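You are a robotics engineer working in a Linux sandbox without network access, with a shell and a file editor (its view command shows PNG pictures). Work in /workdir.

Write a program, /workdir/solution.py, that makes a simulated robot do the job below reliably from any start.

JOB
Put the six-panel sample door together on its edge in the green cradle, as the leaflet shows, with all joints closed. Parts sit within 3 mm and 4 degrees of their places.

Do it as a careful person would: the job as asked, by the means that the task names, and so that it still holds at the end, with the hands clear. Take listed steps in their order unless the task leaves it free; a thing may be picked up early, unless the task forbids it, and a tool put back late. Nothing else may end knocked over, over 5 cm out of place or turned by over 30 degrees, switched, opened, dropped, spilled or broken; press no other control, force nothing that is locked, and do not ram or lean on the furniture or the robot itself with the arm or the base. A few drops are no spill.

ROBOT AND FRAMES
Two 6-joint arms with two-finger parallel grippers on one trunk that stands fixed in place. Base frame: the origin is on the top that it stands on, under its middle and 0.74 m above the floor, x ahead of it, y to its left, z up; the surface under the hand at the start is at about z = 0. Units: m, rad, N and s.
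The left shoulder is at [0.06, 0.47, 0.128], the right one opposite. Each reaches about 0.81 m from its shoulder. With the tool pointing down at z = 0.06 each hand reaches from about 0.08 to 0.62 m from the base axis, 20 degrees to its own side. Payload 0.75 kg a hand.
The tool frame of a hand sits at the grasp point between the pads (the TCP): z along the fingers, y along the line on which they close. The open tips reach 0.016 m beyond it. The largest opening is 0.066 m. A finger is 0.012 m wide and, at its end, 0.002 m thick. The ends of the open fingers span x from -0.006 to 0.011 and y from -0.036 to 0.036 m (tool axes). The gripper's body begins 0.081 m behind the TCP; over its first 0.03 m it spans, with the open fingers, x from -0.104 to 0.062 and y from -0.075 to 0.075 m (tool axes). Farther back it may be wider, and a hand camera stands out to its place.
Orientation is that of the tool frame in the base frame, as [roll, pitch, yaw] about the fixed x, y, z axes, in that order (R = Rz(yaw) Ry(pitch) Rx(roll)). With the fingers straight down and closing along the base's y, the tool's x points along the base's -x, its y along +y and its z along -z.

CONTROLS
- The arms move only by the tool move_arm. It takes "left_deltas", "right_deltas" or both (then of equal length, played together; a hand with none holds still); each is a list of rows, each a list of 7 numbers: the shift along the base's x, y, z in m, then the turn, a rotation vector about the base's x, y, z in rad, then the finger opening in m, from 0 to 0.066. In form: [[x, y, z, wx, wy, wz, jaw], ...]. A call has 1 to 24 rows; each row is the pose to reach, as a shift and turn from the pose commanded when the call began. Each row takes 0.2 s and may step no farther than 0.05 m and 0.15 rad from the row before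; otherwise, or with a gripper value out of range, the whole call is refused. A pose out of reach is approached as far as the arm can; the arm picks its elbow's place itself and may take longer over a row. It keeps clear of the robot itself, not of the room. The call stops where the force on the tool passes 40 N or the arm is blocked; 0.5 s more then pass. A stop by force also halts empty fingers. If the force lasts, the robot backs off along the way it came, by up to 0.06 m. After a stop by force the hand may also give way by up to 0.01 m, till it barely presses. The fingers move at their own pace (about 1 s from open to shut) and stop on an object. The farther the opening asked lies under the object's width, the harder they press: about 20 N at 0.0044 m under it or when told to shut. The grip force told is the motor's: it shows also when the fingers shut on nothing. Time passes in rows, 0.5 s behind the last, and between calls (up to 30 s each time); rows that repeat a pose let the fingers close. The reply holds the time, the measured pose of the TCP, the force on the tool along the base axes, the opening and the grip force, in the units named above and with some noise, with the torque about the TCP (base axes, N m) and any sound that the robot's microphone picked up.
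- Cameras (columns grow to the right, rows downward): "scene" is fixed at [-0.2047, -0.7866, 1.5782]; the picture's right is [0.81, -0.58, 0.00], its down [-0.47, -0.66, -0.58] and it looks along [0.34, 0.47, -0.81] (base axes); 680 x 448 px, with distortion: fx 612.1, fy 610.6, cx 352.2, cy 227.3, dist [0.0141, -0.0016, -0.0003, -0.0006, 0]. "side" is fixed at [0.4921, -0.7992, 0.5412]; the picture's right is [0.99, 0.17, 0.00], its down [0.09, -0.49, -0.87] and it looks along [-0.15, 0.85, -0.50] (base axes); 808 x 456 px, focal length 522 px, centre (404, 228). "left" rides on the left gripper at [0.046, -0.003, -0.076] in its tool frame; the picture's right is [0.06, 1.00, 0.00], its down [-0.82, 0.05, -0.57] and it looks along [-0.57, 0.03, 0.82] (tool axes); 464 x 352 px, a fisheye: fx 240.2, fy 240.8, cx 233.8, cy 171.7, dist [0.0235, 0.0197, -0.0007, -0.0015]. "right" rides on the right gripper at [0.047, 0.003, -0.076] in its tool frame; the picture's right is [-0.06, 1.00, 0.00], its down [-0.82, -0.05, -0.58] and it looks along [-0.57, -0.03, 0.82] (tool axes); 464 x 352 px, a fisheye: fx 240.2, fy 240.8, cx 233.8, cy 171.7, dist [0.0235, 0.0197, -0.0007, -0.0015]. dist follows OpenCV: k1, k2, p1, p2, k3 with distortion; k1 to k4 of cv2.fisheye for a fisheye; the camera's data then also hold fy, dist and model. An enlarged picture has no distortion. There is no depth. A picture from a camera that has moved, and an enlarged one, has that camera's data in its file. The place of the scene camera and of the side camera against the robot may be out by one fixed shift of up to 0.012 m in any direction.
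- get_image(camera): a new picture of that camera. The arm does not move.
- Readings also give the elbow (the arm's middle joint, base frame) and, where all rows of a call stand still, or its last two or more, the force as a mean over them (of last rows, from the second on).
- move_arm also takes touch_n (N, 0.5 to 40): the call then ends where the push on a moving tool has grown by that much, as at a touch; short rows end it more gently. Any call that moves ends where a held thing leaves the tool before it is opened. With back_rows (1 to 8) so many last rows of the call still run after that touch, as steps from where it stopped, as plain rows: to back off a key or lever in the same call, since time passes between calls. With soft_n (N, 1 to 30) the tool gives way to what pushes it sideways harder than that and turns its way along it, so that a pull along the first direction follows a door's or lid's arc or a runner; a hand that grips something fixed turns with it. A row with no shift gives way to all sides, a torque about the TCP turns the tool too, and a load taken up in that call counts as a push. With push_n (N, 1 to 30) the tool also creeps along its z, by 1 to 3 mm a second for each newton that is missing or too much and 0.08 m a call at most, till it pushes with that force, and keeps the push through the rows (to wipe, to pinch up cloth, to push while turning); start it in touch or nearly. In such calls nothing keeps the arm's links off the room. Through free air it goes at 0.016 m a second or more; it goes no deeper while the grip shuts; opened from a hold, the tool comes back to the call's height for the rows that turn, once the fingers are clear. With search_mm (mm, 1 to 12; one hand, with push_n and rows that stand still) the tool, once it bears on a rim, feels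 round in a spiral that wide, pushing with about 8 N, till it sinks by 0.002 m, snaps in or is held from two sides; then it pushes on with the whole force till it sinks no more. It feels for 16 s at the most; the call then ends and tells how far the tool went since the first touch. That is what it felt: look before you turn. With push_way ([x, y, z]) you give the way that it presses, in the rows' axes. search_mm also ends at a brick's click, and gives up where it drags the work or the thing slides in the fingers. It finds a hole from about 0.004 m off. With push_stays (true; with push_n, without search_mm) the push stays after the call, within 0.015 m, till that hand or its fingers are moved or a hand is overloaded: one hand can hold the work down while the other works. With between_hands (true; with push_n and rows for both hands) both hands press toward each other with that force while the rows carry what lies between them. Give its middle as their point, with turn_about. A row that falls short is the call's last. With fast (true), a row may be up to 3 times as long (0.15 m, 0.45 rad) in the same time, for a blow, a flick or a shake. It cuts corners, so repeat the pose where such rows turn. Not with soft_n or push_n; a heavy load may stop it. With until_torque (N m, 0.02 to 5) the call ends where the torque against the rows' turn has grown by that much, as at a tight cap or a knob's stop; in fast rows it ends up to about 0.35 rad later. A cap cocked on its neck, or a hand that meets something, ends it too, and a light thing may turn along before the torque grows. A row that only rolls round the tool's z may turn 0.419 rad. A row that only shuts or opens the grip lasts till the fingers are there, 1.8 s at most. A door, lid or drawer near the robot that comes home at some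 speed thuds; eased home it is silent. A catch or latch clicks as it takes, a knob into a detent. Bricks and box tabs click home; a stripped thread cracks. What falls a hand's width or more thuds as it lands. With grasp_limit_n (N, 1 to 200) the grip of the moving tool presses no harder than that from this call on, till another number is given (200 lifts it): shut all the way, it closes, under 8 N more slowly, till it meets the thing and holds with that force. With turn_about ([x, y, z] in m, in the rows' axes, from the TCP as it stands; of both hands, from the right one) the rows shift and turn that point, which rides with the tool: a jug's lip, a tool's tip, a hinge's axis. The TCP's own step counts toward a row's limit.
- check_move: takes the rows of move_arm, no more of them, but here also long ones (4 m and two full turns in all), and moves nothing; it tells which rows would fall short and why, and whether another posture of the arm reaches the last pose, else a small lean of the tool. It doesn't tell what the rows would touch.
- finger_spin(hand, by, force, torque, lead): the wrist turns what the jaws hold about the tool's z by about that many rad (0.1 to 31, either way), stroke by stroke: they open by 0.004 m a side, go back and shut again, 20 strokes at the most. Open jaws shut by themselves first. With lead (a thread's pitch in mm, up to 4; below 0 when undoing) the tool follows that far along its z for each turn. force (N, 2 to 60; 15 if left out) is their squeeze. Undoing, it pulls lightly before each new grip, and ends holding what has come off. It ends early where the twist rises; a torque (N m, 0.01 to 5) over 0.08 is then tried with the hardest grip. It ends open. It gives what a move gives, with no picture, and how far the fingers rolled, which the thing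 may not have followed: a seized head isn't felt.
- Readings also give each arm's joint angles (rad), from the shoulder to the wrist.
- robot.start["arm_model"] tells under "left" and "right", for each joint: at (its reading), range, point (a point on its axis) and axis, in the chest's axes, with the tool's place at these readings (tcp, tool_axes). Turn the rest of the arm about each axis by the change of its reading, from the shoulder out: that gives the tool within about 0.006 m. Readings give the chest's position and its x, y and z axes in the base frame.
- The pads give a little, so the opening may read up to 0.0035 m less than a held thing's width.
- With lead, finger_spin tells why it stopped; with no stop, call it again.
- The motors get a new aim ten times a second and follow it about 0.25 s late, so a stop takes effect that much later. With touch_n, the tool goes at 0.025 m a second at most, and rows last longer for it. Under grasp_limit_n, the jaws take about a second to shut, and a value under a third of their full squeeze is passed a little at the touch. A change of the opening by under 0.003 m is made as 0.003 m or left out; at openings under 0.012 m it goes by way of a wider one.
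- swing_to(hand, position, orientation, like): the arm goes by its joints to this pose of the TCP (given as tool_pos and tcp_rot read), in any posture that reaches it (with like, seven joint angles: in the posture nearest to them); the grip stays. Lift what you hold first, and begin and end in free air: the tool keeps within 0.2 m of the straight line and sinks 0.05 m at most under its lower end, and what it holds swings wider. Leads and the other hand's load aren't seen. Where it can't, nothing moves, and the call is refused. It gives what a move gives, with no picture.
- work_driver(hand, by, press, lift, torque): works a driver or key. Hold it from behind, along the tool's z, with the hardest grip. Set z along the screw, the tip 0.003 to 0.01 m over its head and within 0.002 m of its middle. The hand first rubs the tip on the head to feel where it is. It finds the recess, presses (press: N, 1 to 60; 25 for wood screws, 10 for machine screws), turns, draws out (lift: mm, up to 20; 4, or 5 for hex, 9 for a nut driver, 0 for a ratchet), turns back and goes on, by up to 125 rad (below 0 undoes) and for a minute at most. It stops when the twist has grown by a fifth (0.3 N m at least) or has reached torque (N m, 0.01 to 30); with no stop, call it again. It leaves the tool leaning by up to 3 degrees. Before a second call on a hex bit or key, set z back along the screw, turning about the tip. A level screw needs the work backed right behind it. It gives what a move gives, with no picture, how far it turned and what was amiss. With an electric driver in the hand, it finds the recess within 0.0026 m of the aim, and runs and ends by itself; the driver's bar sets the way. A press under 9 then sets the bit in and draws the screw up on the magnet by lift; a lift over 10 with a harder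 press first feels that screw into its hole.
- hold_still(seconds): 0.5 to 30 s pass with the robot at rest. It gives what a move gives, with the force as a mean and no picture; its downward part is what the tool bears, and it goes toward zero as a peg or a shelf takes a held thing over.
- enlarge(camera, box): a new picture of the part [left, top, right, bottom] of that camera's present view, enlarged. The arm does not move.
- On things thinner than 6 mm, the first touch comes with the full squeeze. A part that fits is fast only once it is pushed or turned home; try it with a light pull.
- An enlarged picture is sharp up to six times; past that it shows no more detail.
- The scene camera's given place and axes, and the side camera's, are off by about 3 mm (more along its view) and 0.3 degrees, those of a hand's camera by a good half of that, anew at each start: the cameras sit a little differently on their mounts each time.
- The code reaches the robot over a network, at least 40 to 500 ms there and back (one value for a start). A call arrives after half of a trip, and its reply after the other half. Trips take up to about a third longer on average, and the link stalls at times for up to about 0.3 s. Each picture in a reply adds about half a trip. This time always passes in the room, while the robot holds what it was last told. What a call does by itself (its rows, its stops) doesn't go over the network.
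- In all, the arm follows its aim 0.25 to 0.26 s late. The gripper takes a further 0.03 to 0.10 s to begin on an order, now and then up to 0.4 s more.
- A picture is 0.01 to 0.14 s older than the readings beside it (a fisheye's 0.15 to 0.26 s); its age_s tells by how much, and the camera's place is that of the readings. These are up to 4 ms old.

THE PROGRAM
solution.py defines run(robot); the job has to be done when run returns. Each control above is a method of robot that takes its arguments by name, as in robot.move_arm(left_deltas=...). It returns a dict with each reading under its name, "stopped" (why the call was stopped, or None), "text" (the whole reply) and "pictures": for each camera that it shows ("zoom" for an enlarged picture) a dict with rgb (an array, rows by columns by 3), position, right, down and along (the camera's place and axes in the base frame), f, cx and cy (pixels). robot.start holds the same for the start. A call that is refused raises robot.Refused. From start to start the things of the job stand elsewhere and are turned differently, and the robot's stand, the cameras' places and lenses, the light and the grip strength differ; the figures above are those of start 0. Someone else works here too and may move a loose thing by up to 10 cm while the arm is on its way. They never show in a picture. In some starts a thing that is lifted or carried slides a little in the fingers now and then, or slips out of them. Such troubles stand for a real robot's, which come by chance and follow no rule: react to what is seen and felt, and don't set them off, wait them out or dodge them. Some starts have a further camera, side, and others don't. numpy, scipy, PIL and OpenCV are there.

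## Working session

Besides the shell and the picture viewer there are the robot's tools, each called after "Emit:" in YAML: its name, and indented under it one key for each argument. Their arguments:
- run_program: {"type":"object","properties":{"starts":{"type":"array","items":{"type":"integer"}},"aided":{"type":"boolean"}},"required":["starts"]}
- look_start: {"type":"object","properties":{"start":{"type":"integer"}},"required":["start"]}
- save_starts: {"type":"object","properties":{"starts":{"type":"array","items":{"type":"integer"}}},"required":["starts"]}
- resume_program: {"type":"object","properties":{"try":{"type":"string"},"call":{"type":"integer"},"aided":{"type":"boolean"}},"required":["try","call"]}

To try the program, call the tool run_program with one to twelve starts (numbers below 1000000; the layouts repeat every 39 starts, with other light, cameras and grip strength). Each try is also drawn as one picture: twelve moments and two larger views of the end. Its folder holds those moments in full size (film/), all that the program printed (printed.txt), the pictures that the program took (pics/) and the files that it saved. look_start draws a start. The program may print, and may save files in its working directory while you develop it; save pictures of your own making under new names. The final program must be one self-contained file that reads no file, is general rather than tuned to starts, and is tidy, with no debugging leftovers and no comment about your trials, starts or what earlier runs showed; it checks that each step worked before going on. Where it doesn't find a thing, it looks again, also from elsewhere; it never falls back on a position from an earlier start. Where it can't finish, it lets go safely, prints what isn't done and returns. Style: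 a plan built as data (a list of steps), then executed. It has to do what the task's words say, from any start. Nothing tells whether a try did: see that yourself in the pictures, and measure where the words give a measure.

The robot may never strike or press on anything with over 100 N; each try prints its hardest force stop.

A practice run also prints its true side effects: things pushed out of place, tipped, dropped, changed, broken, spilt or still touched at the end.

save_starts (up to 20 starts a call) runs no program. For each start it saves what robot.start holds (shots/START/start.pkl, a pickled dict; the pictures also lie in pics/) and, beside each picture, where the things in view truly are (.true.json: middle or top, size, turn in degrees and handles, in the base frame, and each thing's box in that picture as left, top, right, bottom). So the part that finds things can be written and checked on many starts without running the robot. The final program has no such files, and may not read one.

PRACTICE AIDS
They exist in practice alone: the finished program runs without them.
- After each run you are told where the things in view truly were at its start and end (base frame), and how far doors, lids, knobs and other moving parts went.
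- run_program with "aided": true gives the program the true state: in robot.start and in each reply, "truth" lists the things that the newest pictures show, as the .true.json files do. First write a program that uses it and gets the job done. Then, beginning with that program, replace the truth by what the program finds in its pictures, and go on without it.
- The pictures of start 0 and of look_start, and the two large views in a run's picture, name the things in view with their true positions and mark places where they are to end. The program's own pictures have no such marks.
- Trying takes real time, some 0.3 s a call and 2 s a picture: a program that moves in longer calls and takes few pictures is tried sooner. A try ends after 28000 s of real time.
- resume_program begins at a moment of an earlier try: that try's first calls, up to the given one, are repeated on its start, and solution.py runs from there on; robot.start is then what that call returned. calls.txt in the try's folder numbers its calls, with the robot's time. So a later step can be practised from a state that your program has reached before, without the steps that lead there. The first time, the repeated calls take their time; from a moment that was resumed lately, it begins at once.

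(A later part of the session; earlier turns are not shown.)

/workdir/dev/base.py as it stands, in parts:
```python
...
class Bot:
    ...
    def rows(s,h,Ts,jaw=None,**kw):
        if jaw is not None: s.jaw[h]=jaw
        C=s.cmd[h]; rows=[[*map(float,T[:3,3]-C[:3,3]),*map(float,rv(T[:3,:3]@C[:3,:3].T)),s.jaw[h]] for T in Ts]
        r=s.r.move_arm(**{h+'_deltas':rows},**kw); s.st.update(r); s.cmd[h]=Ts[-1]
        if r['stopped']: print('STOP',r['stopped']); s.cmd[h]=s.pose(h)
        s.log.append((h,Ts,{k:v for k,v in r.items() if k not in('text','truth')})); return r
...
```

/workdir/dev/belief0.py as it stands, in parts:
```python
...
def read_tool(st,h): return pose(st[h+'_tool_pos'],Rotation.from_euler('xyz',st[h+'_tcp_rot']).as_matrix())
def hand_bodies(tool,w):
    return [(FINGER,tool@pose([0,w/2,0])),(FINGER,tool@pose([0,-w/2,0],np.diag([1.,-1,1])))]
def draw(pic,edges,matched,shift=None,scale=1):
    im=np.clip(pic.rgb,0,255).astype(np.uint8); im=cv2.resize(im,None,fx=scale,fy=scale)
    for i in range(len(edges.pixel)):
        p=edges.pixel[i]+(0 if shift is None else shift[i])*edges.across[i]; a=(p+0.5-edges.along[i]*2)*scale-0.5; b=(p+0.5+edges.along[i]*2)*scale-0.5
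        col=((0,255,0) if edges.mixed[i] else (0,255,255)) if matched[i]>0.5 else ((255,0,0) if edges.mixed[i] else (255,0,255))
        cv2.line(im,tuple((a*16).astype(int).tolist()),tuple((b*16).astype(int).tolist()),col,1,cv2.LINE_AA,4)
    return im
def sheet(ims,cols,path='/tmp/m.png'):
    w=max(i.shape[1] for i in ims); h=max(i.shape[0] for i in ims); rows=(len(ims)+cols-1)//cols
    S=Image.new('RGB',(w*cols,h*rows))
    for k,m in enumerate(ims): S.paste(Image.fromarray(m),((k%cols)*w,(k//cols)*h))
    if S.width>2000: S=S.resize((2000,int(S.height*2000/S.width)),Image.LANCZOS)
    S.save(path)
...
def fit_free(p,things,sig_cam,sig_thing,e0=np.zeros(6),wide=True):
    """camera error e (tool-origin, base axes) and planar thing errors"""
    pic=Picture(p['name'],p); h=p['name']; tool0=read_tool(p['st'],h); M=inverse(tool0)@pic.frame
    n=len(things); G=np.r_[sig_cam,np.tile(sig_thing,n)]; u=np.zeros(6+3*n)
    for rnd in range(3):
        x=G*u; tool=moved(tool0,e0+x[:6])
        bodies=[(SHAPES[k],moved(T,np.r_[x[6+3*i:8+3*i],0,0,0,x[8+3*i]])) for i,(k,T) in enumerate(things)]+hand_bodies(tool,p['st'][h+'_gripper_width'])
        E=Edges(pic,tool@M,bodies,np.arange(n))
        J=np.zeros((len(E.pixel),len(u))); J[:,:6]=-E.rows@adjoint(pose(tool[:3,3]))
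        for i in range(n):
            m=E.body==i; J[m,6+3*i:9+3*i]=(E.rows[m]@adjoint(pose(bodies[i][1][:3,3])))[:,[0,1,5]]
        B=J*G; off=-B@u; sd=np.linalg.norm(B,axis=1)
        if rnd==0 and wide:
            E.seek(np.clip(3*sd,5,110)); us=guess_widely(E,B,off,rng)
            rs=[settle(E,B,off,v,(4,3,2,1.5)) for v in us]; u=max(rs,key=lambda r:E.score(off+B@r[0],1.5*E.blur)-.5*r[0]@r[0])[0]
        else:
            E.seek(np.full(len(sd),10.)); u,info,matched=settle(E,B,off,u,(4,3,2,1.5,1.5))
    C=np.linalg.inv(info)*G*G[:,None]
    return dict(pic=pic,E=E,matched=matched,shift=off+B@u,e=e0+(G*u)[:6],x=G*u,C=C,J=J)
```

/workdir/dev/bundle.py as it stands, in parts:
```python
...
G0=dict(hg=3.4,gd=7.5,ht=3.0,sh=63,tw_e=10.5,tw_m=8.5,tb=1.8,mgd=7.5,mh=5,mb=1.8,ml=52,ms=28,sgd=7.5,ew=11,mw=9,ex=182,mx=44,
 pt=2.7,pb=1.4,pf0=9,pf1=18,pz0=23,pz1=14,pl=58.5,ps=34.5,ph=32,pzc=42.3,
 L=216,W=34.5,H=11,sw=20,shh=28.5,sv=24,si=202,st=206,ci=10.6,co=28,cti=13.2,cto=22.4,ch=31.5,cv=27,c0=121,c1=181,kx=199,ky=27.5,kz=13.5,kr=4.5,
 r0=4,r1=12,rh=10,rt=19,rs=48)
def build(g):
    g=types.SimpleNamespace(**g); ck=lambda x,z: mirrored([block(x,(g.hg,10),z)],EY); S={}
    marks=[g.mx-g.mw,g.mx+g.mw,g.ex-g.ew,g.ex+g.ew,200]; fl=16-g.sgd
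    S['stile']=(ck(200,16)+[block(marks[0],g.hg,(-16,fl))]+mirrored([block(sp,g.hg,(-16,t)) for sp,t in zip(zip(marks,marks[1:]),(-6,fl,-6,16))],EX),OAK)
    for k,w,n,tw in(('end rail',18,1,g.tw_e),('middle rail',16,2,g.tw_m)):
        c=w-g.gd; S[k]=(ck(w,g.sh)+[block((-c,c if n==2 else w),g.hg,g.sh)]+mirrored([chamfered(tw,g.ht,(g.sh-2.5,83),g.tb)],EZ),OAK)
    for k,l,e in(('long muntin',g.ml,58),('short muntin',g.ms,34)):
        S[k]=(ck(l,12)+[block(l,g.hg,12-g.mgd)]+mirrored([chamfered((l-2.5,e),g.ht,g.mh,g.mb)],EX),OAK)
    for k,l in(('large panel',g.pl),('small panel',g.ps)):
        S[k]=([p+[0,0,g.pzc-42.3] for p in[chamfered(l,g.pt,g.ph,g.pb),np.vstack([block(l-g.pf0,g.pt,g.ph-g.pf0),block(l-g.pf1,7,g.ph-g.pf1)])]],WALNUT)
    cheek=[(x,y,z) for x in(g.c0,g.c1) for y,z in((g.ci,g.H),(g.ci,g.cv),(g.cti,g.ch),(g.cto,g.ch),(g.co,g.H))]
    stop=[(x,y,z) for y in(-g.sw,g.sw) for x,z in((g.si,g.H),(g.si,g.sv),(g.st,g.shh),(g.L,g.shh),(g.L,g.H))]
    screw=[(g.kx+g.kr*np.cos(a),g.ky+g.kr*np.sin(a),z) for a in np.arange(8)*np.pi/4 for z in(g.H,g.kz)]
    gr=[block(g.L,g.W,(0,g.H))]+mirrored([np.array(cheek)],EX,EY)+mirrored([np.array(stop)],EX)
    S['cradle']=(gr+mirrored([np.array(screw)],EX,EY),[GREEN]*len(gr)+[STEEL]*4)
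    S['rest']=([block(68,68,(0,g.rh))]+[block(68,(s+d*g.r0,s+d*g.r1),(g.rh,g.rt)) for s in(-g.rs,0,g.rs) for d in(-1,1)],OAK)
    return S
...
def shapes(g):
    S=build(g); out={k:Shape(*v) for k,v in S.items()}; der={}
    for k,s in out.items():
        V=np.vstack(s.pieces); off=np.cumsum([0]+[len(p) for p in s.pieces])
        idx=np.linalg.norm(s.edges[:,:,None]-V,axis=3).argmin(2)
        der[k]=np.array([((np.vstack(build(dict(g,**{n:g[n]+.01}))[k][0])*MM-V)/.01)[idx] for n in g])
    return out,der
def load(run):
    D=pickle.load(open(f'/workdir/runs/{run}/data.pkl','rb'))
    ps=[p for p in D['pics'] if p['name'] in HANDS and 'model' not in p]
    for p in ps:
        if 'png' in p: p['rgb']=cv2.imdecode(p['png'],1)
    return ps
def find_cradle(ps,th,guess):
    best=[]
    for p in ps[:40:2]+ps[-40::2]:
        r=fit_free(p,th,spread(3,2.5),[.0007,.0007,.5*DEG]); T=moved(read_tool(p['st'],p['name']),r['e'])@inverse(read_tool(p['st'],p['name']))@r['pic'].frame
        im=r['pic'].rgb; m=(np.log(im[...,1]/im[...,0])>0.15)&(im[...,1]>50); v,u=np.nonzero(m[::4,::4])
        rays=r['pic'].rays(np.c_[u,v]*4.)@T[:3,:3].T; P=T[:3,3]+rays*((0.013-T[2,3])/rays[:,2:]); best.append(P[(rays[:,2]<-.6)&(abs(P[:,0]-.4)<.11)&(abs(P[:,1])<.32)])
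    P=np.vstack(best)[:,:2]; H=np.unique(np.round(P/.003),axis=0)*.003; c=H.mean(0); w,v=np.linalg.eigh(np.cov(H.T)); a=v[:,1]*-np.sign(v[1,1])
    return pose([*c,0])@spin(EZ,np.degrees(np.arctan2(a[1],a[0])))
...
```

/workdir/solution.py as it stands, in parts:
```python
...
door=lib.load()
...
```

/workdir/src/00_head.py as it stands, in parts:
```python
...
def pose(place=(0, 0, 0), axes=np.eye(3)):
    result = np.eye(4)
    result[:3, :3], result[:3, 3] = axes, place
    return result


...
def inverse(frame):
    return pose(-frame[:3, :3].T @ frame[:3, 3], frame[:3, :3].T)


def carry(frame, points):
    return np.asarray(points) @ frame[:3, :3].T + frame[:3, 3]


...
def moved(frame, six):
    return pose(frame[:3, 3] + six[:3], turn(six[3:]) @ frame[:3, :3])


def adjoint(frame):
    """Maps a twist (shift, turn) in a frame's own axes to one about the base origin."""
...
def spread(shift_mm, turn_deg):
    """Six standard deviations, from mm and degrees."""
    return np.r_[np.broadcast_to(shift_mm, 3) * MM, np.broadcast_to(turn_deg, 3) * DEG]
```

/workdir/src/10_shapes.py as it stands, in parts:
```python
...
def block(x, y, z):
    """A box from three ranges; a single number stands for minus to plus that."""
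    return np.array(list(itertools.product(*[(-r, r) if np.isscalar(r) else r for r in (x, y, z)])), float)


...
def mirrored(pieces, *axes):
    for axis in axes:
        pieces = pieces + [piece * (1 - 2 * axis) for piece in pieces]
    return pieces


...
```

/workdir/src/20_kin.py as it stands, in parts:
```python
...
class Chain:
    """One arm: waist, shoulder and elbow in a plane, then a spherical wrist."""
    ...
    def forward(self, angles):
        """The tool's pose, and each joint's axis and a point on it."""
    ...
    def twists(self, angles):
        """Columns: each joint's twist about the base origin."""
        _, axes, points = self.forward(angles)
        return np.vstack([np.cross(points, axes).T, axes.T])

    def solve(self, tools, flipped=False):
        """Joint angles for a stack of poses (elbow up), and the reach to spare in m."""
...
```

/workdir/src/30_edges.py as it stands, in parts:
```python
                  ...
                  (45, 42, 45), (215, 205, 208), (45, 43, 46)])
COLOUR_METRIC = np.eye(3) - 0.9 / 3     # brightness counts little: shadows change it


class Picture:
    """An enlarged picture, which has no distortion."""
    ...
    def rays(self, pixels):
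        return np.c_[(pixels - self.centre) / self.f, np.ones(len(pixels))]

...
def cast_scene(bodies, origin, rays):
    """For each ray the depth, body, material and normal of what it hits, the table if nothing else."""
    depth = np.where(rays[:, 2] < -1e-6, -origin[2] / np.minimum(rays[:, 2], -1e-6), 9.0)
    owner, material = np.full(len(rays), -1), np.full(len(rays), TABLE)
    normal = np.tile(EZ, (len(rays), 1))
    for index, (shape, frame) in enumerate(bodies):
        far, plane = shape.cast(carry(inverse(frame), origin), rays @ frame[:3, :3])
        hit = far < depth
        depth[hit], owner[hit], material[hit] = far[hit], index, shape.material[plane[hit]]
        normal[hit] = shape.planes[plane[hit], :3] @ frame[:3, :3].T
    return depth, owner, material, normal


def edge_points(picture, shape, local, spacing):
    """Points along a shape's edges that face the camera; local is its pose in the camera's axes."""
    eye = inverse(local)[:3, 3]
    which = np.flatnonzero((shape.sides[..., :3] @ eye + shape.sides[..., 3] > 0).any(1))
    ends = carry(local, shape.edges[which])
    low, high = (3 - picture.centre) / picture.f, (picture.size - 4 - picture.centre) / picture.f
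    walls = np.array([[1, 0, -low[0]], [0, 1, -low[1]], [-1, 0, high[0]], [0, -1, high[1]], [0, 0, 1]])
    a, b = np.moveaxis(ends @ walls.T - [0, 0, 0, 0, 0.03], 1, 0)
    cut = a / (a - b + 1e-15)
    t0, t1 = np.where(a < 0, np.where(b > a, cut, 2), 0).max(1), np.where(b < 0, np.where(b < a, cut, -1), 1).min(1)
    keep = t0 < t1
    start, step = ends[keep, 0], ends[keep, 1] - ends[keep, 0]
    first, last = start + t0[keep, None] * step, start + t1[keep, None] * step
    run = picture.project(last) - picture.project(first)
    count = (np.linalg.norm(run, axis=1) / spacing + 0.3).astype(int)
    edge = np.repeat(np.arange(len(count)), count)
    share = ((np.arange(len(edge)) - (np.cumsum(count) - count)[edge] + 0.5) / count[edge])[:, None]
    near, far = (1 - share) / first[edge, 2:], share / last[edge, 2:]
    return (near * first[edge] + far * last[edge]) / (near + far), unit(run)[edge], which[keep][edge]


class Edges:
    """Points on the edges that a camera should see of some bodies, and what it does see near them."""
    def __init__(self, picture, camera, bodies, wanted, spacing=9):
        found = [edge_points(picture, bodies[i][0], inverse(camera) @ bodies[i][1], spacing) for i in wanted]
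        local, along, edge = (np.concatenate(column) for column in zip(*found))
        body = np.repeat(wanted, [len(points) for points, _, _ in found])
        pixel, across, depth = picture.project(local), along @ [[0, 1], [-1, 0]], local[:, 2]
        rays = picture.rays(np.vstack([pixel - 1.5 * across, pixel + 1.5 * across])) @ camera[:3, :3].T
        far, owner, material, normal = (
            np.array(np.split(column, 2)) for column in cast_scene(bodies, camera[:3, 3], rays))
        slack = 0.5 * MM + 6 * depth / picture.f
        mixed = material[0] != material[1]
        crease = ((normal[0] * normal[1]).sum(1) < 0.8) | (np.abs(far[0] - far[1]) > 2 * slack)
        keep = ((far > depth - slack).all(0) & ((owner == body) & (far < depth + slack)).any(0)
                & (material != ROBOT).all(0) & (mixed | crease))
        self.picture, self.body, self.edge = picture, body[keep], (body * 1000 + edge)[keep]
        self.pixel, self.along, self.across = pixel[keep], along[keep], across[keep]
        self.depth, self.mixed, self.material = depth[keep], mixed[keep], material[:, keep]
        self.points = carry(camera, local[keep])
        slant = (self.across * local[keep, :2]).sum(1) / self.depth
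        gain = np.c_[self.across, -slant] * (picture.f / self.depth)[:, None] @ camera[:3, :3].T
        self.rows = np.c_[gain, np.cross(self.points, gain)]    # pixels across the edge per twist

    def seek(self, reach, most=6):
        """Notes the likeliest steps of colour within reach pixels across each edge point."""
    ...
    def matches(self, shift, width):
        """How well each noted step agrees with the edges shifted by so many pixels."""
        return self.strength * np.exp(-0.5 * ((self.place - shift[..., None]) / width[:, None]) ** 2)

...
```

```bash
cd /workdir; export OMP_NUM_THREADS=1 OPENBLAS_NUM_THREADS=1
python3 - <<'EOF'
s=open('dev/belief0.py').read()
s=s.replace("        J=np.zeros((len(E.pixel),len(u)));","        if len(E.pixel)<3: return dict(e=e0,matched=np.zeros(0))\n        J=np.zeros((len(E.pixel),len(u)));")
open('dev/belief0.py','w').write(s)
s=open('dev/bundle.py').read()
s=s.replace("T=moved(read_tool(p['st'],p['name']),r['e'])@inverse(read_tool(p['st'],p['name']))@r['pic'].frame","\n        if 'pic' not in r: continue\n        T=moved(read_tool(p['st'],p['name']),r['e'])@inverse(read_tool(p['st'],p['name']))@r['pic'].frame")
open('dev/bundle.py','w').write(s)
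EOF
time python3 dev/bundle.py
cat > dev/bundle2.py <<'EOF'
import sys; sys.path.insert(0,'/workdir/dev')
from bundle import *
g,sets=pickle.load(open(sys.argv[1],'rb')); names=list(g); ng=len(names)
for S_ in sets:
    S_['ps']=load(S_['run']); S_.setdefault('mount',{h:np.zeros(6) for h in HANDS})
for it,(reach,width) in enumerate(eval(sys.argv[2])):
    S,der=shapes(g); SHAPES.update(S)
    Hg=np.eye(ng)/2.**2; bg=np.array([G0[n]-g[n] for n in names])/2.**2; keep=[]; ims={}
    for S_ in sets:
        th=S_['th']; n=len(th); N=ng+3*n; H=np.zeros((N,N)); b=np.zeros(N); loc=[]; sup=[]
        for i,(k,T) in enumerate(th):
            sg=np.array([.0005,.0005,.4*DEG]) if k!='cradle' else np.array([.02,.02,.1])
            s=slice(ng+3*i,ng+3*i+3); H[s,s]+=np.diag(sg**-2.); b[s]+=gap(S_['base'][i],T)[[0,1,5]]/sg**2
        for j,(p,e) in enumerate(zip(S_['ps'],S_['es'])):
            pic=Picture(p['name'],p); h=p['name']; tool0=read_tool(p['st'],h); M=inverse(tool0)@pic.frame; tool=moved(tool0,e)
            bodies=[(SHAPES[k],T) for k,T in th]+hand_bodies(tool,p['st'][h+'_gripper_width'])
            E=Edges(pic,tool@M,bodies,np.arange(n))
            if len(E.pixel)<20: loc.append(None); continue
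            E.seek(np.full(len(E.pixel),reach*max(1,pic.f/500)))
            Jc=-E.rows@adjoint(pose(tool[:3,3])); J=np.zeros((len(Jc),N))
            for i,(k,T) in enumerate(th):
                m=E.body==i
                if not m.any(): continue
                J[m,ng+3*i:ng+3*i+3]=(E.rows[m]@adjoint(pose(T[:3,3])))[:,[0,1,5]]
                ed=E.edge[m]%1000; ab=SHAPES[k].edges[ed]; X=carry(inverse(T),E.points[m]); t=(np.linalg.norm(X-ab[:,0],axis=1)/np.linalg.norm(ab[:,1]-ab[:,0],axis=1))[:,None]
                dv=der[k][:,ed,0]*(1-t)+der[k][:,ed,1]*t; J[m,:ng]=(dv*(E.rows[m,:3]@T[:3,:3])).sum(2).T
            mt=E.matches(np.zeros(len(J)),E.blur*width); sh=mt/(mt.sum(1,keepdims=True)+.05); md=sh.sum(1); aim=(sh*E.place).sum(1)/(md+1e-9)
            _,ed=np.unique(E.edge,return_inverse=True); w=md/np.maximum(1,np.bincount(ed,md)[ed]/3)/E.blur**2*(E.depth<.4)
            Hc=Jc.T*w@Jc+np.diag(spread(5,3)**-2); Hcx=Jc.T*w@J; bc=Jc.T@(w*aim); Hi=np.linalg.inv(Hc)
            H+=J.T*w@J-Hcx.T@Hi@Hcx; b+=J.T@(w*aim)-Hcx.T@Hi@bc; loc.append((Hi,Hcx,bc)); sup.append((md[E.mixed].mean() if E.mixed.any() else 0,np.sqrt((w*aim**2).sum()/(w.sum()+1e-9))))
            ims[(S_['s'],j)]=draw(pic,E,md)
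            S_.setdefault('C',{})[j]=(Hi,sup[-1][0])
        Ti=np.linalg.inv(H[ng:,ng:]); Hg+=H[:ng,:ng]-H[:ng,ng:]@Ti@H[ng:,:ng]; bg+=b[:ng]-H[:ng,ng:]@Ti@b[ng:]; keep.append((Ti,H[ng:,:ng],b[ng:],loc))
        print(it,S_['s'],np.median(sup,0),np.percentile(np.array(sup)[:,0],5).round(2))
    dg=np.linalg.solve(Hg,bg)
    for n,d in zip(names,dg): g[n]+=d
    for S_,(Ti,Htg,bt,loc) in zip(sets,keep):
        dt=Ti@(bt-Htg@dg); x=np.r_[dg,dt]
        for i,t in enumerate(S_['th']): t[1]=moved(t[1],np.r_[dt[3*i:3*i+2],0,0,0,dt[3*i+2]])
        for j,l in enumerate(loc):
            if l: S_['es'][j]=S_['es'][j]+l[0]@(l[2]-l[1]@x)
print({n:(round(float(g[n]),2)) for n in names})
for S_ in sets: del S_['ps']
pickle.dump((g,sets),open('/workdir/dev/b1.pkl','wb')); pickle.dump(ims,open('/tmp/ims.pkl','wb'))
EOF
time python3 dev/bundle2.py dev/b0.pkl "[(10,4),(10,3),(8,3),(6,2),(6,2),(6,2),(5,1.5),(5,1.5)]" | tail -n 6
```

```text
1 [0.41 0.03 0.  ] [ -0.   -0.  -90.1]
  cradle [-2.96 -4.03  1.43] 4
  cradle [-0.44 -0.79 -3.47] 4
2 [0.4  0.02 0.  ] [  0.     0.   -89.98]
  cradle [ 1.92  3.04 -1.59] 14
  cradle [0.04 0.03 0.1 ] 14
3 [ 0.4  -0.03  0.  ] [  0.    0.  -89.7]
  cradle [ 1.81 -0.31 -5.16] 18
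  cradle [0.08 0.03 0.05] 19
6 [0.4  0.04 0.  ] [  0.     0.   -89.72]
  cradle [  1.16 -20.56  -5.88] 15
  cradle [ 0.36 -1.29  0.14] 16
6 6 [0.88 0.69] 0.82
7 1 [0.9 0.8] 0.72
7 2 [0.86 0.77] 0.43
7 3 [0.88 0.66] 0.8
7 6 [0.89 0.68] 0.82
{'hg': 3.53, 'gd': 5.38, 'ht': 1.64, 'sh': 62.94, 'tw_e': 10.77, 'tw_m': 9.29, 'tb': -0.01, 'mgd': 8.55, 'mh': 4.55, 'mb': -0.25, 'ml': 51.48, 'ms': 27.57, 'sgd': -1.11, 'ew': 13.99, 'mw': 11.47, 'ex': 182.65, 'mx': 45.21, 'pt': 2.03, 'pb': 0.03, 'pf0': 8.78, 'pf1': 15.63, 'pz0': 23.0, 'pz1': 14.0, 'pl': 58.08, 'ps': 34.07, 'ph': 33.13, 'pzc': 38.96, 'L': 215.05, 'W': 35.06, 'H': 11.25, 'sw': 20.16, 'shh': 29.56, 'sv': 21.31, 'si': 200.64, 'st': 203.68, 'ci': 10.32, 'co': 28.31, 'cti': 12.8, 'cto': 22.06, 'ch': 32.55, 'cv': 25.81, 'c0': 119.65, 'c1': 180.04, 'kx': 197.86, 'ky': 27.12, 'kz': 14.44, 'kr': 4.59, 'r0': 3.42, 'r1': 12.42, 'rh': 8.65, 'rt': 17.89, 'rs': 48.17}
real	1m10.949s
user	1m10.825s
sys	0m0.268s

real	1m27.076s
user	1m25.864s
sys	0m1.101s
```

```bash
cd /workdir; export OMP_NUM_THREADS=1 OPENBLAS_NUM_THREADS=1
python3 - <<'EOF'
s=open('src/30_edges.py').read()
old=s[s.index("        rays = picture.rays(np.vstack([pixel - 1.5"):s.index("        self.picture, self.body")]
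new='''
        def beside(chosen, pixels):
            aside = np.vstack([pixel[chosen] - pixels * across[chosen], pixel[chosen] + pixels * across[chosen]])
            hits = cast_scene(bodies, camera[:3, 3], picture.rays(aside) @ camera[:3, :3].T)
            return [np.array(np.split(column, 2)) for column in hits]

        far, owner, material, normal = beside(slice(None), 1.2)
        slack = 0.5 * MM + 5 * depth / picture.f
        mixed = material[0] != material[1]
        crease = ((normal[0] * normal[1]).sum(1) < 0.6) | (np.abs(far[0] - far[1]) > 2 * slack)
        keep = ((far > depth - slack).all(0) & ((owner == body) & (far < depth + slack)).any(0)
                & (material != ROBOT).all(0) & (mixed | crease))
        _, _, outer_material, outer_normal = beside(keep, 4.5)      # an edge close to another is no use
        alone = ((outer_normal * normal[:, keep]).sum(2) > 0.6).all(0) | mixed[keep]
        keep[keep] = alone & (outer_material == material[:, keep]).all(0)
'''
s=s.replace(old,new); open('src/30_edges.py','w').write(s)
s=open('dev/bundle2.py').read()
s=s.replace("Hg=np.eye(ng)/2.**2; bg=np.array([G0[n]-g[n] for n in names])/2.**2","pw=np.array([1e6 if n in('tb','mb','pb','sgd','ew','mw','ex','mx','pf0','pf1') else .5 for n in names]); Hg=np.diag(pw); bg=np.array([G0[n]-g[n] for n in names])*pw")
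s=s.replace("names=list(g);","names=list(g); g.update(eval(sys.argv[3]));")
open('dev/bundle2.py','w').write(s)
EOF
time python3 dev/bundle2.py dev/b1.pkl "[(8,3),(6,2),(6,2),(6,2),(5,1.5),(5,1.5)]" "dict(gd=7.5,ht=3,tb=1.8,mb=1.8,pb=1.4,sgd=7.5,ew=11,mw=9,ex=182,mx=44,mgd=7.5,pt=2.7,ph=32,pzc=41,pf0=9,pf1=18,mh=5,pl=58.5,ps=34.5)" | tail -n 5
cat > /tmp/t.py <<'EOF'
import sys; sys.path.insert(0,'/workdir/dev')
from belief0 import *
ims=pickle.load(open('/tmp/ims.pkl','rb'))
sheet([ims[(1,j)] for j in (2,6,8,14,24,30,32,36)],4)
EOF
python3 /tmp/t.py
```

```text
5 1 [0.91 0.71] 0.74
5 2 [0.88 0.7 ] 0.48
5 3 [0.9  0.57] 0.82
5 6 [0.9  0.57] 0.85
{'hg': 3.27, 'gd': 7.5, 'ht': 3.02, 'sh': 62.82, 'tw_e': 11.07, 'tw_m': 9.59, 'tb': 1.8, 'mgd': 7.64, 'mh': 5.38, 'mb': 1.8, 'ml': 51.23, 'ms': 27.33, 'sgd': 7.5, 'ew': 11.0, 'mw': 9.0, 'ex': 182.0, 'mx': 44.0, 'pt': 2.83, 'pb': 1.4, 'pf0': 9.0, 'pf1': 18.0, 'pz0': 23.0, 'pz1': 14.0, 'pl': 58.33, 'ps': 34.16, 'ph': 34.32, 'pzc': 38.49, 'L': 215.09, 'W': 35.05, 'H': 11.25, 'sw': 20.09, 'shh': 29.5, 'sv': 23.11, 'si': 200.39, 'st': 203.87, 'ci': 10.26, 'co': 28.34, 'cti': 12.83, 'cto': 22.03, 'ch': 32.52, 'cv': 26.59, 'c0': 119.73, 'c1': 180.08, 'kx': 197.91, 'ky': 27.09, 'kz': 14.44, 'kr': 4.56, 'r0': 3.42, 'r1': 12.38, 'rh': 8.66, 'rt': 17.82, 'rs': 48.17}
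real	1m9.019s
user	1m7.370s
sys	0m1.065s
```

View /tmp/m.png

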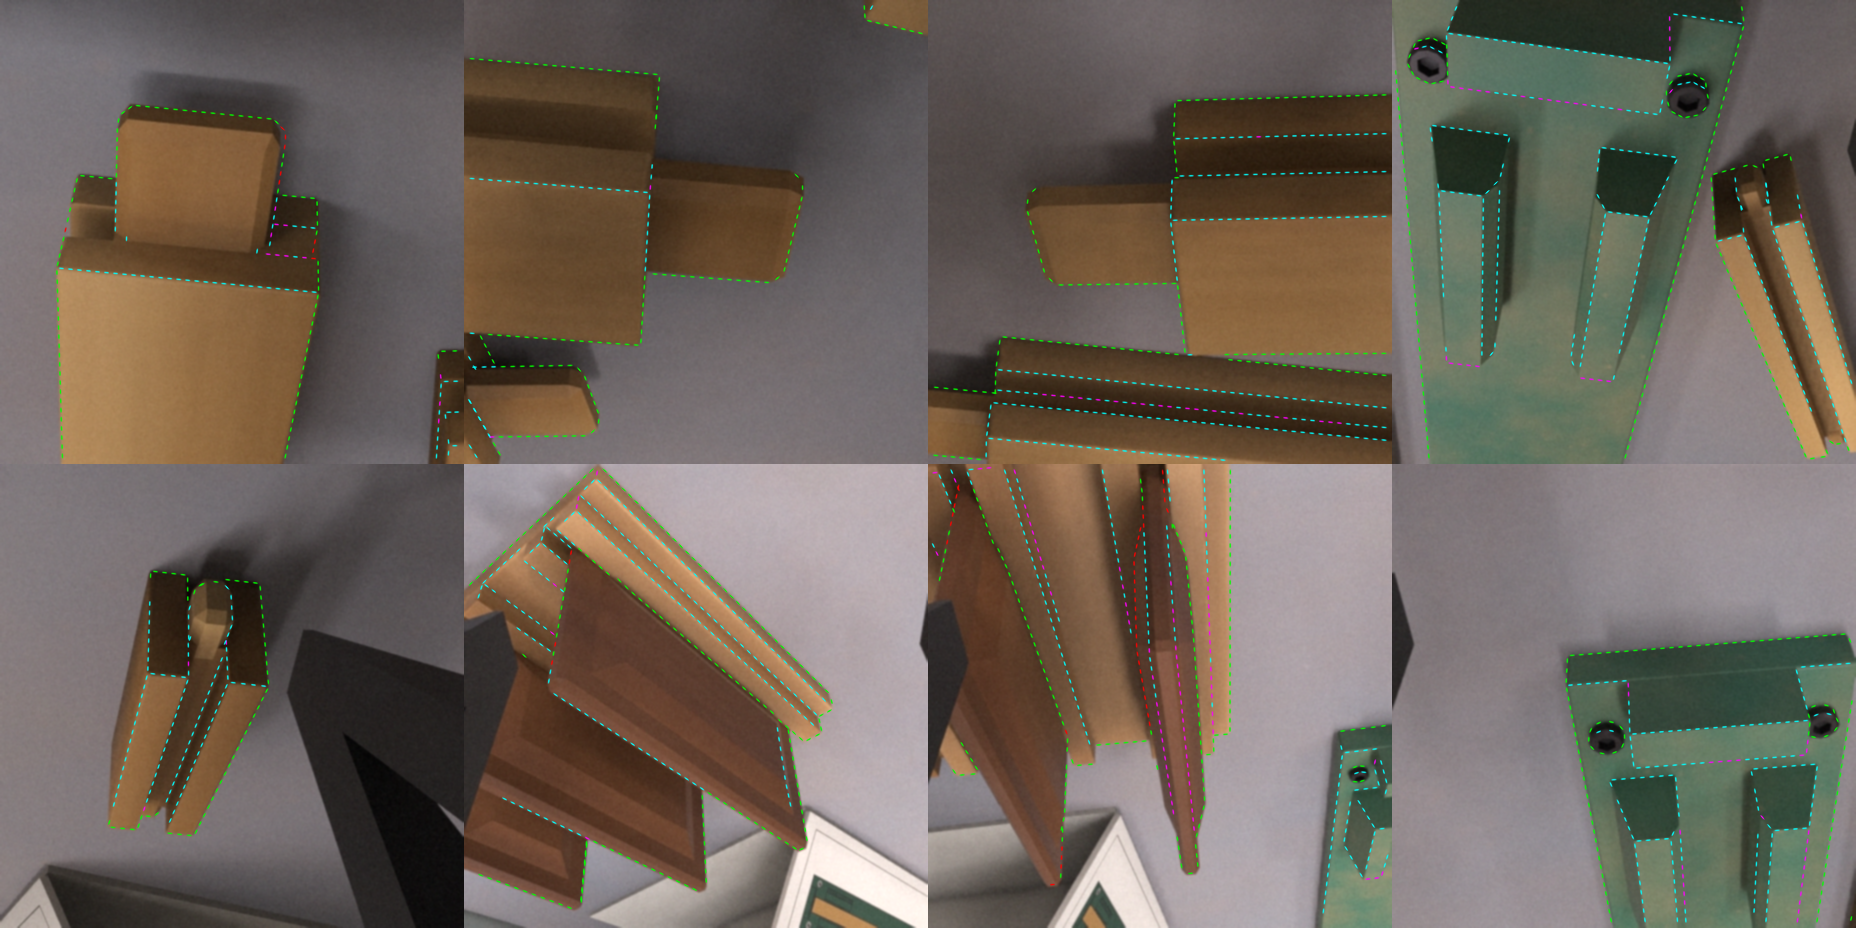

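```bash
cd /workdir; export OMP_NUM_THREADS=1 OPENBLAS_NUM_THREADS=1
python3 - <<'EOF'
s=open('dev/bundle.py').read()
s=s.replace("block((-c,c if n==2 else w),g.hg,g.sh)","block((-c if n==2 else -w,c),g.hg,g.sh)")
s=s.replace("r0=4,","th=10,we=18,wm=16,ws=16,mz=12,mt=10,rb=0,cb=0,rw=68,sl=200,r0=4,")
s=s.replace("(g.hg,10),z)],EY)","(g.hg,g.th),z)],EY)").replace("('end rail',18,1,g.tw_e),('middle rail',16,2,g.tw_m)","('end rail',g.we,1,g.tw_e),('middle rail',g.wm,2,g.tw_m)")
s=s.replace("g.ex+g.ew,200]","g.ex+g.ew,g.sl]").replace("(ck(200,16)+[block(marks[0],g.hg,(-16,fl))]+mirrored([block(sp,g.hg,(-16,t)) for sp,t in zip(zip(marks,marks[1:]),(-6,fl,-6,16))],EX)","(ck(g.sl,g.ws)+[block(marks[0],g.hg,(-g.ws,fl))]+mirrored([block(sp,g.hg,(-g.ws,t)) for sp,t in zip(zip(marks,marks[1:]),(-6,fl,-6,g.ws))],EX)")
s=s.replace("(ck(l,12)+","(mirrored([block(l,(g.hg,g.mt),g.mz)],EY)+").replace("block(g.L,g.W,(0,g.H))","block(g.L,g.W,(g.cb,g.H))").replace("block(68,68,(0,g.rh))]+[block(68,","block(g.rw,g.rw,(g.rb,g.rh))]+[block(g.rw,")
open('dev/bundle.py','w').write(s)
s=open('dev/bundle2.py').read()
s=s.replace("names=list(g); g.update","g={**G0,**g}; names=list(g); g.update").replace("'pf0','pf1')","'pf0','pf1','ph')")
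open('dev/bundle2.py','w').write(s)
EOF
python3 dev/bundle2.py dev/b1.pkl "[(8,3),(6,2),(6,2),(6,2),(5,1.5),(5,1.5)]" "dict(ph=32,pzc=41)" | tail -n 5
cat > dev/kinfit.py <<'EOF'
import sys; sys.path.insert(0,'/workdir/dev')
from bundle import *
g,sets=pickle.load(open('dev/b1.pkl','rb'))
for S_ in sets[1:]:
    D=pickle.load(open(f"/workdir/runs/{S_['run']}/data.pkl",'rb')); ps=D['pics']
    for h in HANDS:
        ch=Chain(D['start'],h); rows=[]
        for j,p in enumerate(ps):
            if p['name']!=h or j not in S_['C'] or S_['C'][j][1]<.7: continue
            rows.append((p,S_['es'][j],S_['C'][j][0]))
        def feats(p,mode):
            q=np.array(p['st'][h+'_joint angles'])[JOINTS]; T=read_tool(p['st'],h); A=np.linalg.inv(adjoint(pose(T[:3,3])))
            tw=ch.twists(q); J=A@tw; _,ax,pt=ch.forward(q); F=[J,A@adjoint(T)]; sg=[np.full(6,3*DEG),spread(2,.5)]
            if 'b' in mode: F.append(A@adjoint(pose(ch.shoulder))); sg.append(spread(2,.5))
            if 'g' in mode:
                ms=[(.8,(pt[1]+pt[2])/2,1),(.9,(pt[2]+pt[4])/2,3),(.9,(pt[4]+T[:3,3])/2,5)]
                tau=np.array([sum(m*9.81*np.cross(c-pt[i],-EZ)@ax[i] for m,c,k in ms if k>=i) for i in range(6)])
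                F.append(J*tau); sg.append(np.full(6,1*DEG))
            if 's' in mode: F.append(J*np.tanh(tau/.05)); sg.append(np.full(6,1*DEG))
            if 'q' in mode: F.append(J*np.sin(q)); F.append(J*np.cos(q)); sg+= [np.full(6,1*DEG)]*2
            return np.hstack(F),np.concatenate(sg),J
        for mode in('','b','bg','bgs','bgq','bgsq'):
            H=0;b=0
            for p,e,C in rows:
                F,sg,J=feats(p,mode); W=np.linalg.inv(C+np.diag(spread(.5,.15)**2)); H=H+F.T@W@F; b=b+F.T@W@e
            x=np.linalg.solve(H+np.diag(sg**-2.),b); R=np.array([e-feats(p,mode)[0]@x for p,e,C in rows])
            print(S_['s'],h,len(rows),mode.ljust(4),'res',1.48*np.median(np.abs(R),0)/spread(1,1), (x[:6]/DEG,x[6:12]/spread(1,1),x[12:18]/spread(1,1),x[18:]/DEG) if mode in sys.argv[1:] else '')
        print('  meas sd',np.median([np.sqrt(np.diag(C)) for _,_,C in rows],0)/spread(1,1))
        print('  rep diffs',1.48*np.median(np.abs([rows[i][1]-rows[i-1][1] for i in range(1,len(rows)) if rows[i][0]['tag']=='rep']),0)/spread(1,1))
EOF
python3 dev/kinfit.py bg
```

```text
5 1 [0.91 0.75] 0.76
5 2 [0.89 0.65] 0.58
5 3 [0.9  0.52] 0.82
5 6 [0.9  0.55] 0.84
{'hg': 3.31, 'gd': 8.07, 'ht': 2.8, 'sh': 62.98, 'tw_e': 11.14, 'tw_m': 9.65, 'tb': 1.8, 'mgd': 8.42, 'mh': 5.47, 'mb': 1.8, 'ml': 51.23, 'ms': 27.22, 'sgd': 7.5, 'ew': 11.0, 'mw': 9.0, 'ex': 182.0, 'mx': 44.0, 'pt': 3.4, 'pb': 1.4, 'pf0': 9.0, 'pf1': 18.0, 'pz0': 23.0, 'pz1': 14.0, 'pl': 57.74, 'ps': 33.75, 'ph': 32.0, 'pzc': 39.63, 'L': 214.84, 'W': 35.04, 'H': 11.07, 'sw': 20.03, 'shh': 29.31, 'sv': 22.97, 'si': 200.12, 'st': 203.63, 'ci': 10.24, 'co': 28.23, 'cti': 12.79, 'cto': 21.97, 'ch': 32.32, 'cv': 26.28, 'c0': 119.58, 'c1': 179.86, 'kx': 197.65, 'ky': 27.0, 'kz': 14.31, 'kr': 4.54, 'th': 9.06, 'we':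 18.11, 'wm': 16.17, 'ws': 16.23, 'mz': 11.32, 'mt': 9.95, 'rb': 0.91, 'cb': 0.48, 'rw': 67.79, 'sl': 199.91, 'r0': 3.4, 'r1': 12.32, 'rh': 8.89, 'rt': 17.99, 'rs': 48.0}
2 left 64      res [1.59 1.1  0.43 0.18 0.29 0.1 ] 
2 left 64 b    res [0.54 0.78 0.36 0.12 0.12 0.06] 
2 left 64 bg   res [0.53 0.76 0.38 0.11 0.12 0.06] (array([-1.18,  0.15,  0.15,  4.35, -0.18, -1.16]), array([-1.45,  1.94, -0.77, -0.12, -0.07,  0.03]), array([ 2.39,  3.07, -2.73, -0.08, -0.57,  0.03]), array([ 0.  , -0.01,  0.07, -0.08, -0.12,  0.  ]))
2 left 64 bgs  res [0.52 0.7  0.38 0.12 0.13 0.06] 
2 left 64 bgq  res [0.43 0.49 0.49 0.12 0.13 0.07] 
2 left 64 bgsq res [0.42 0.52 0.49 0.12 0.13 0.07] 
  meas sd [0.36 0.29 0.23 0.09 0.12 0.04]
  rep diffs [0.44 0.32 0.14 0.06 0.07 0.03]
2 right 55      res [3.32 3.12 2.25 0.79 0.69 0.31] 
2 right 55 b    res [1.33 1.01 0.82 0.29 0.29 0.14] 
2 right 55 bg   res [1.45 1.21 0.72 0.35 0.31 0.13] (array([ 1.68, -0.6 ,  0.59, -5.93, -0.81,  1.37]), array([-0.07,  0.04, -3.15, -0.25, -0.09,  0.13]), array([-0.49,  8.05, -4.04, -0.85, -0.28,  0.05]), array([ 0.  ,  0.05, -0.07, -0.34, -0.36,  0.  ]))
2 right 55 bgs  res [1.42 1.16 0.73 0.34 0.32 0.13] 
2 right 55 bgq  res [1.05 1.21 0.8  0.38 0.34 0.12] 
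2 right 55 bgsq res [1.06 1.2  0.83 0.39 0.33 0.12] 
  meas sd [0.42 0.43 0.32 0.12 0.11 0.04]
  rep diffs [0.74 0.71 0.49 0.06 0.15 0.07]
3 left 64      res [1.03 1.32 0.81 0.13 0.26 0.11] 
3 left 64 b    res [0.32 0.46 0.37 0.09 0.11 0.04] 
3 left 64 bg   res [0.32 0.45 0.33 0.08 0.11 0.04] (array([ 0.28, -0.48,  0.61, -0.62, -2.18,  0.25]), array([-1.01, -0.21,  0.45,  0.05,  0.05, -0.04]), array([-4.86, -0.6 , -2.18,  0.05,  0.  , -0.01]), array([ 0.  ,  0.01, -0.03,  0.  ,  0.06, -0.  ]))
3 left 64 bgs  res [0.36 0.47 0.33 0.09 0.11 0.05] 
3 left 64 bgq  res [0.33 0.31 0.27 0.08 0.11 0.06] 
3 left 64 bgsq res [0.32 0.3  0.26 0.08 0.11 0.06] 
  meas sd [0.38 0.27 0.25 0.09 0.11 0.04]
  rep diffs [0.26 0.25 0.16 0.07 0.06 0.05]
3 right 64      res [2.44 2.23 1.87 0.29 0.72 0.2 ] 
3 right 64 b    res [1.02 1.03 0.79 0.2  0.37 0.1 ] 
3 right 64 bg   res [1.16 0.92 0.75 0.21 0.35 0.08] (array([-0.25, -0.95,  0.27,  0.96,  2.54,  1.31]), array([ 1.58, -1.05, -2.05, -0.04,  0.  ,  0.  ]), array([ 9.61,  0.27, -1.43,  0.19,  0.56, -0.01]), array([ 0.  ,  0.03, -0.01,  0.25,  0.08, -0.01]))
3 right 64 bgs  res [1.15 0.96 0.75 0.2  0.36 0.08] 
3 right 64 bgq  res [1.12 0.85 0.56 0.2  0.33 0.08] 
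3 right 64 bgsq res [1.11 0.83 0.57 0.2  0.34 0.08] 
  meas sd [0.49 0.44 0.36 0.12 0.13 0.05]
  rep diffs [0.64 0.66 0.76 0.12 0.17 0.06]
6 left 64      res [1.24 1.95 1.   0.22 0.12 0.06] 
6 left 64 b    res [0.53 0.77 0.33 0.1  0.14 0.04] 
6 left 64 bg   res [0.52 0.78 0.29 0.1  0.13 0.04] (array([ 0.77, -0.  ,  0.01, -2.03,  1.53,  0.62]), array([-1.5 , -0.33,  0.21,  0.07, -0.02, -0.05]), array([ 5.56, -2.39, -2.74,  0.28, -0.07, -0.02]), array([ 0.  , -0.  , -0.03, -0.03,  0.01, -0.01]))
6 left 64 bgs  res [0.56 0.84 0.33 0.09 0.13 0.05] 
6 left 64 bgq  res [0.3  0.57 0.37 0.11 0.12 0.05] 
6 left 64 bgsq res [0.29 0.56 0.37 0.11 0.11 0.05] 
  meas sd [0.36 0.31 0.25 0.09 0.12 0.05]
  rep diffs [0.27 0.29 0.2  0.05 0.06 0.04]
6 right 64      res [2.43 2.48 1.56 0.37 0.34 0.16] 
6 right 64 b    res [1.71 1.06 0.92 0.28 0.34 0.14] 
6 right 64 bg   res [1.73 1.01 0.83 0.35 0.34 0.16] (array([-0.2 , -0.86,  1.01, -0.06,  1.97,  0.44]), array([-0.26,  0.43,  2.91,  0.04, -0.01,  0.04]), array([ 7.85,  3.99, -1.81, -0.16,  0.09, -0.01]), array([ 0.  ,  0.04, -0.12,  0.13,  0.29,  0.02]))
6 right 64 bgs  res [1.7  1.02 0.82 0.35 0.34 0.16] 
6 right 64 bgq  res [1.65 0.87 0.93 0.34 0.33 0.15] 
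6 right 64 bgsq res [1.7  0.87 0.92 0.32 0.32 0.14] 
  meas sd [0.44 0.42 0.35 0.13 0.13 0.05]
  rep diffs [0.81 0.44 0.39 0.13 0.21 0.05]
```

```bash
cd /workdir; export OMP_NUM_THREADS=1 OPENBLAS_NUM_THREADS=1
python3 - <<'EOF'
s=open('src/30_edges.py').read()
s=s.replace('''def edge_points(picture, shape, local, spacing):
    """Points along a shape's edges that face the camera; local is its pose in the camera's axes."""
    eye = inverse(local)[:3, 3]
    which = np.flatnonzero((shape.sides[..., :3] @ eye + shape.sides[..., 3] > 0).any(1))
    ends = carry(local, shape.edges[which])
''','''def edge_points(picture, camera, shape, frame, spacing):
    """Points (camera axes) along the edges that face the camera, their way in the picture, and their edge."""
    eye = carry(inverse(frame), camera[:3, 3])
    which = np.flatnonzero((shape.sides[..., :3] @ eye + shape.sides[..., 3] > 0).any(1))
    ends = carry(inverse(camera), np.maximum(carry(frame, shape.edges[which]), [-9, -9, TABLE_TOP]))
''')
s=s.replace("edge_points(picture, bodies[i][0], inverse(camera) @ bodies[i][1], spacing)","edge_points(picture, camera, *bodies[i], spacing)")
s=s.replace("-origin[2] / np.minimum","(TABLE_TOP - origin[2]) / np.minimum")
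s=s.replace("# brightness counts little: shadows change it\n","# brightness counts little: shadows change it\nTABLE_TOP = 1.8 * MM                    # the table hides this much of what lies on it\n")
open('src/30_edges.py','w').write(s)
s=open('dev/bundle2.py').read()
s=s.replace("'pf0','pf1','ph')","'pf0','pf1','ph','th','mz','cb')")
s=s.replace("S,der=shapes(g); SHAPES.update(S)","S,der=shapes(g); SHAPES.update(S); door.TABLE_TOP=g['rb']*MM")
s=s.replace("J[m,:ng]=(dv*(E.rows[m,:3]@T[:3,:3])).sum(2).T","J[m,:ng]=(dv*(E.rows[m,:3]@T[:3,:3])).sum(2).T; J[m,names.index('rb')]=E.rows[m,2]*MM*(E.points[m,2]<door.TABLE_TOP+1e-5)")
s=s.replace("names=list(g); g.update(eval(sys.argv[3]));","names=list(g); g.update(eval(sys.argv[3])); G0.update(eval(sys.argv[3]));")
open('dev/bundle2.py','w').write(s)
s=open('dev/bundle.py').read()
s=s.replace("(g.rb,g.rh)","(0,g.rh)")
open('dev/bundle.py','w').write(s)
EOF
python3 dev/bundle2.py dev/b1.pkl "[(8,4),(8,3),(6,3),(6,2),(6,2),(6,2),(5,1.5),(5,1.5)]" "dict(th=10,mz=12,cb=0,rb=1.8,pzc=42.0,rh=10,rt=19,H=12,shh=30,ch=33,cv=27,kz=15,sv=24,pt=2.8,pl=58.5,ps=34.5)" | tail -n 5; python3 dev/kinfit.py b | grep -v -E 'bg|64      |55      '
```

```text
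7 1 [0.91 0.77] 0.75
7 2 [0.89 0.63] 0.74
7 3 [0.9  0.52] 0.83
7 6 [0.91 0.55] 0.84
{'hg': 3.47, 'gd': 8.47, 'ht': 3.0, 'sh': 62.95, 'tw_e': 11.08, 'tw_m': 9.58, 'tb': 1.8, 'mgd': 8.32, 'mh': 5.39, 'mb': 1.8, 'ml': 51.3, 'ms': 27.29, 'sgd': 7.5, 'ew': 11.0, 'mw': 9.0, 'ex': 182.0, 'mx': 44.0, 'pt': 3.39, 'pb': 1.4, 'pf0': 9.0, 'pf1': 18.0, 'pz0': 23.0, 'pz1': 14.0, 'pl': 57.72, 'ps': 33.75, 'ph': 32.0, 'pzc': 40.33, 'L': 214.93, 'W': 35.06, 'H': 11.88, 'sw': 20.02, 'shh': 30.09, 'sv': 23.71, 'si': 200.18, 'st': 203.67, 'ci': 10.25, 'co': 28.23, 'cti': 12.79, 'cto': 21.97, 'ch': 33.14, 'cv': 27.13, 'c0': 119.63, 'c1': 179.92, 'kx': 197.71, 'ky': 27.0, 'kz': 15.1, 'kr': 4.55, 'th': 10.0, 'we': 18.09, 'wm': 16.13, 'ws': 16.13, 'mz': 12.0, 'mt': 9.97, 'rb': 1.59, 'cb': -0.0, 'rw': 67.76, 'sl': 199.92, 'r0': 3.4, 'r1': 12.33, 'rh': 9.68, 'rt': 18.76, 'rs': 48.0}
2 left 64 b    res [0.5  0.7  0.36 0.12 0.14 0.04] (array([-1.19,  0.13,  0.39,  4.34, -0.14, -1.18]), array([-1.43,  2.01, -0.45, -0.12, -0.07,  0.03]), array([ 2.26,  3.17, -2.19, -0.15, -0.61,  0.03]), array([], dtype=float64))
  meas sd [0.36 0.3  0.22 0.09 0.12 0.04]
  rep diffs [0.33 0.39 0.18 0.06 0.11 0.03]
2 right 58      res [3.05 2.99 1.68 0.85 0.64 0.34] 
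2 right 58 b    res [1.27 1.03 0.82 0.26 0.3  0.15] (array([ 1.68,  0.05,  0.28, -5.89, -0.94,  1.34]), array([-0.25, -0.05, -1.41, -0.25, -0.05,  0.13]), array([-1.02,  7.35, -0.76, -0.74, -0.47,  0.05]), array([], dtype=float64))
  meas sd [0.43 0.43 0.32 0.12 0.12 0.05]
  rep diffs [0.86 0.71 0.28 0.09 0.13 0.07]
3 left 64 b    res [0.36 0.47 0.35 0.08 0.13 0.06] (array([ 0.28, -0.33,  0.43, -0.61, -2.19,  0.24]), array([-0.99, -0.23,  0.52,  0.03,  0.04, -0.05]), array([-5.06, -0.31, -1.73, -0.03, -0.05, -0.01]), array([], dtype=float64))
  meas sd [0.38 0.26 0.25 0.09 0.11 0.05]
  rep diffs [0.25 0.3  0.17 0.07 0.07 0.05]
3 right 64 b    res [1.06 1.12 0.74 0.23 0.37 0.1 ] (array([-0.28, -0.69,  0.18,  0.98,  2.53,  1.29]), array([ 1.52, -1.07, -2.42, -0.02, -0.03, -0.01]), array([ 9.26,  0.04, -0.74,  0.15,  0.58, -0.01]), array([], dtype=float64))
  meas sd [0.48 0.44 0.36 0.12 0.13 0.06]
  rep diffs [0.88 0.57 0.94 0.13 0.18 0.04]
6 left 64 b    res [0.51 0.81 0.3  0.1  0.09 0.04] (array([ 0.76,  0.03, -0.11, -2.03,  1.53,  0.61]), array([-1.47, -0.28,  0.32,  0.07, -0.03, -0.05]), array([ 5.5 , -2.23, -2.3 ,  0.2 , -0.1 , -0.02]), array([], dtype=float64))
  meas sd [0.36 0.31 0.26 0.09 0.12 0.05]
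  rep diffs [0.21 0.3  0.28 0.02 0.05 0.02]
6 right 63      res [2.31 2.29 1.36 0.32 0.32 0.18] 
6 right 63 b    res [1.58 0.8  0.89 0.28 0.31 0.15] (array([-0.23, -0.6 ,  0.49, -0.03,  1.92,  0.41]), array([-0.32,  0.38,  2.74,  0.07, -0.03,  0.03]), array([ 7.38,  3.59, -0.95, -0.23,  0.12, -0.01]), array([], dtype=float64))
  meas sd [0.44 0.42 0.38 0.14 0.13 0.05]
  rep diffs [0.65 0.52 0.37 0.13 0.22 0.03]
```

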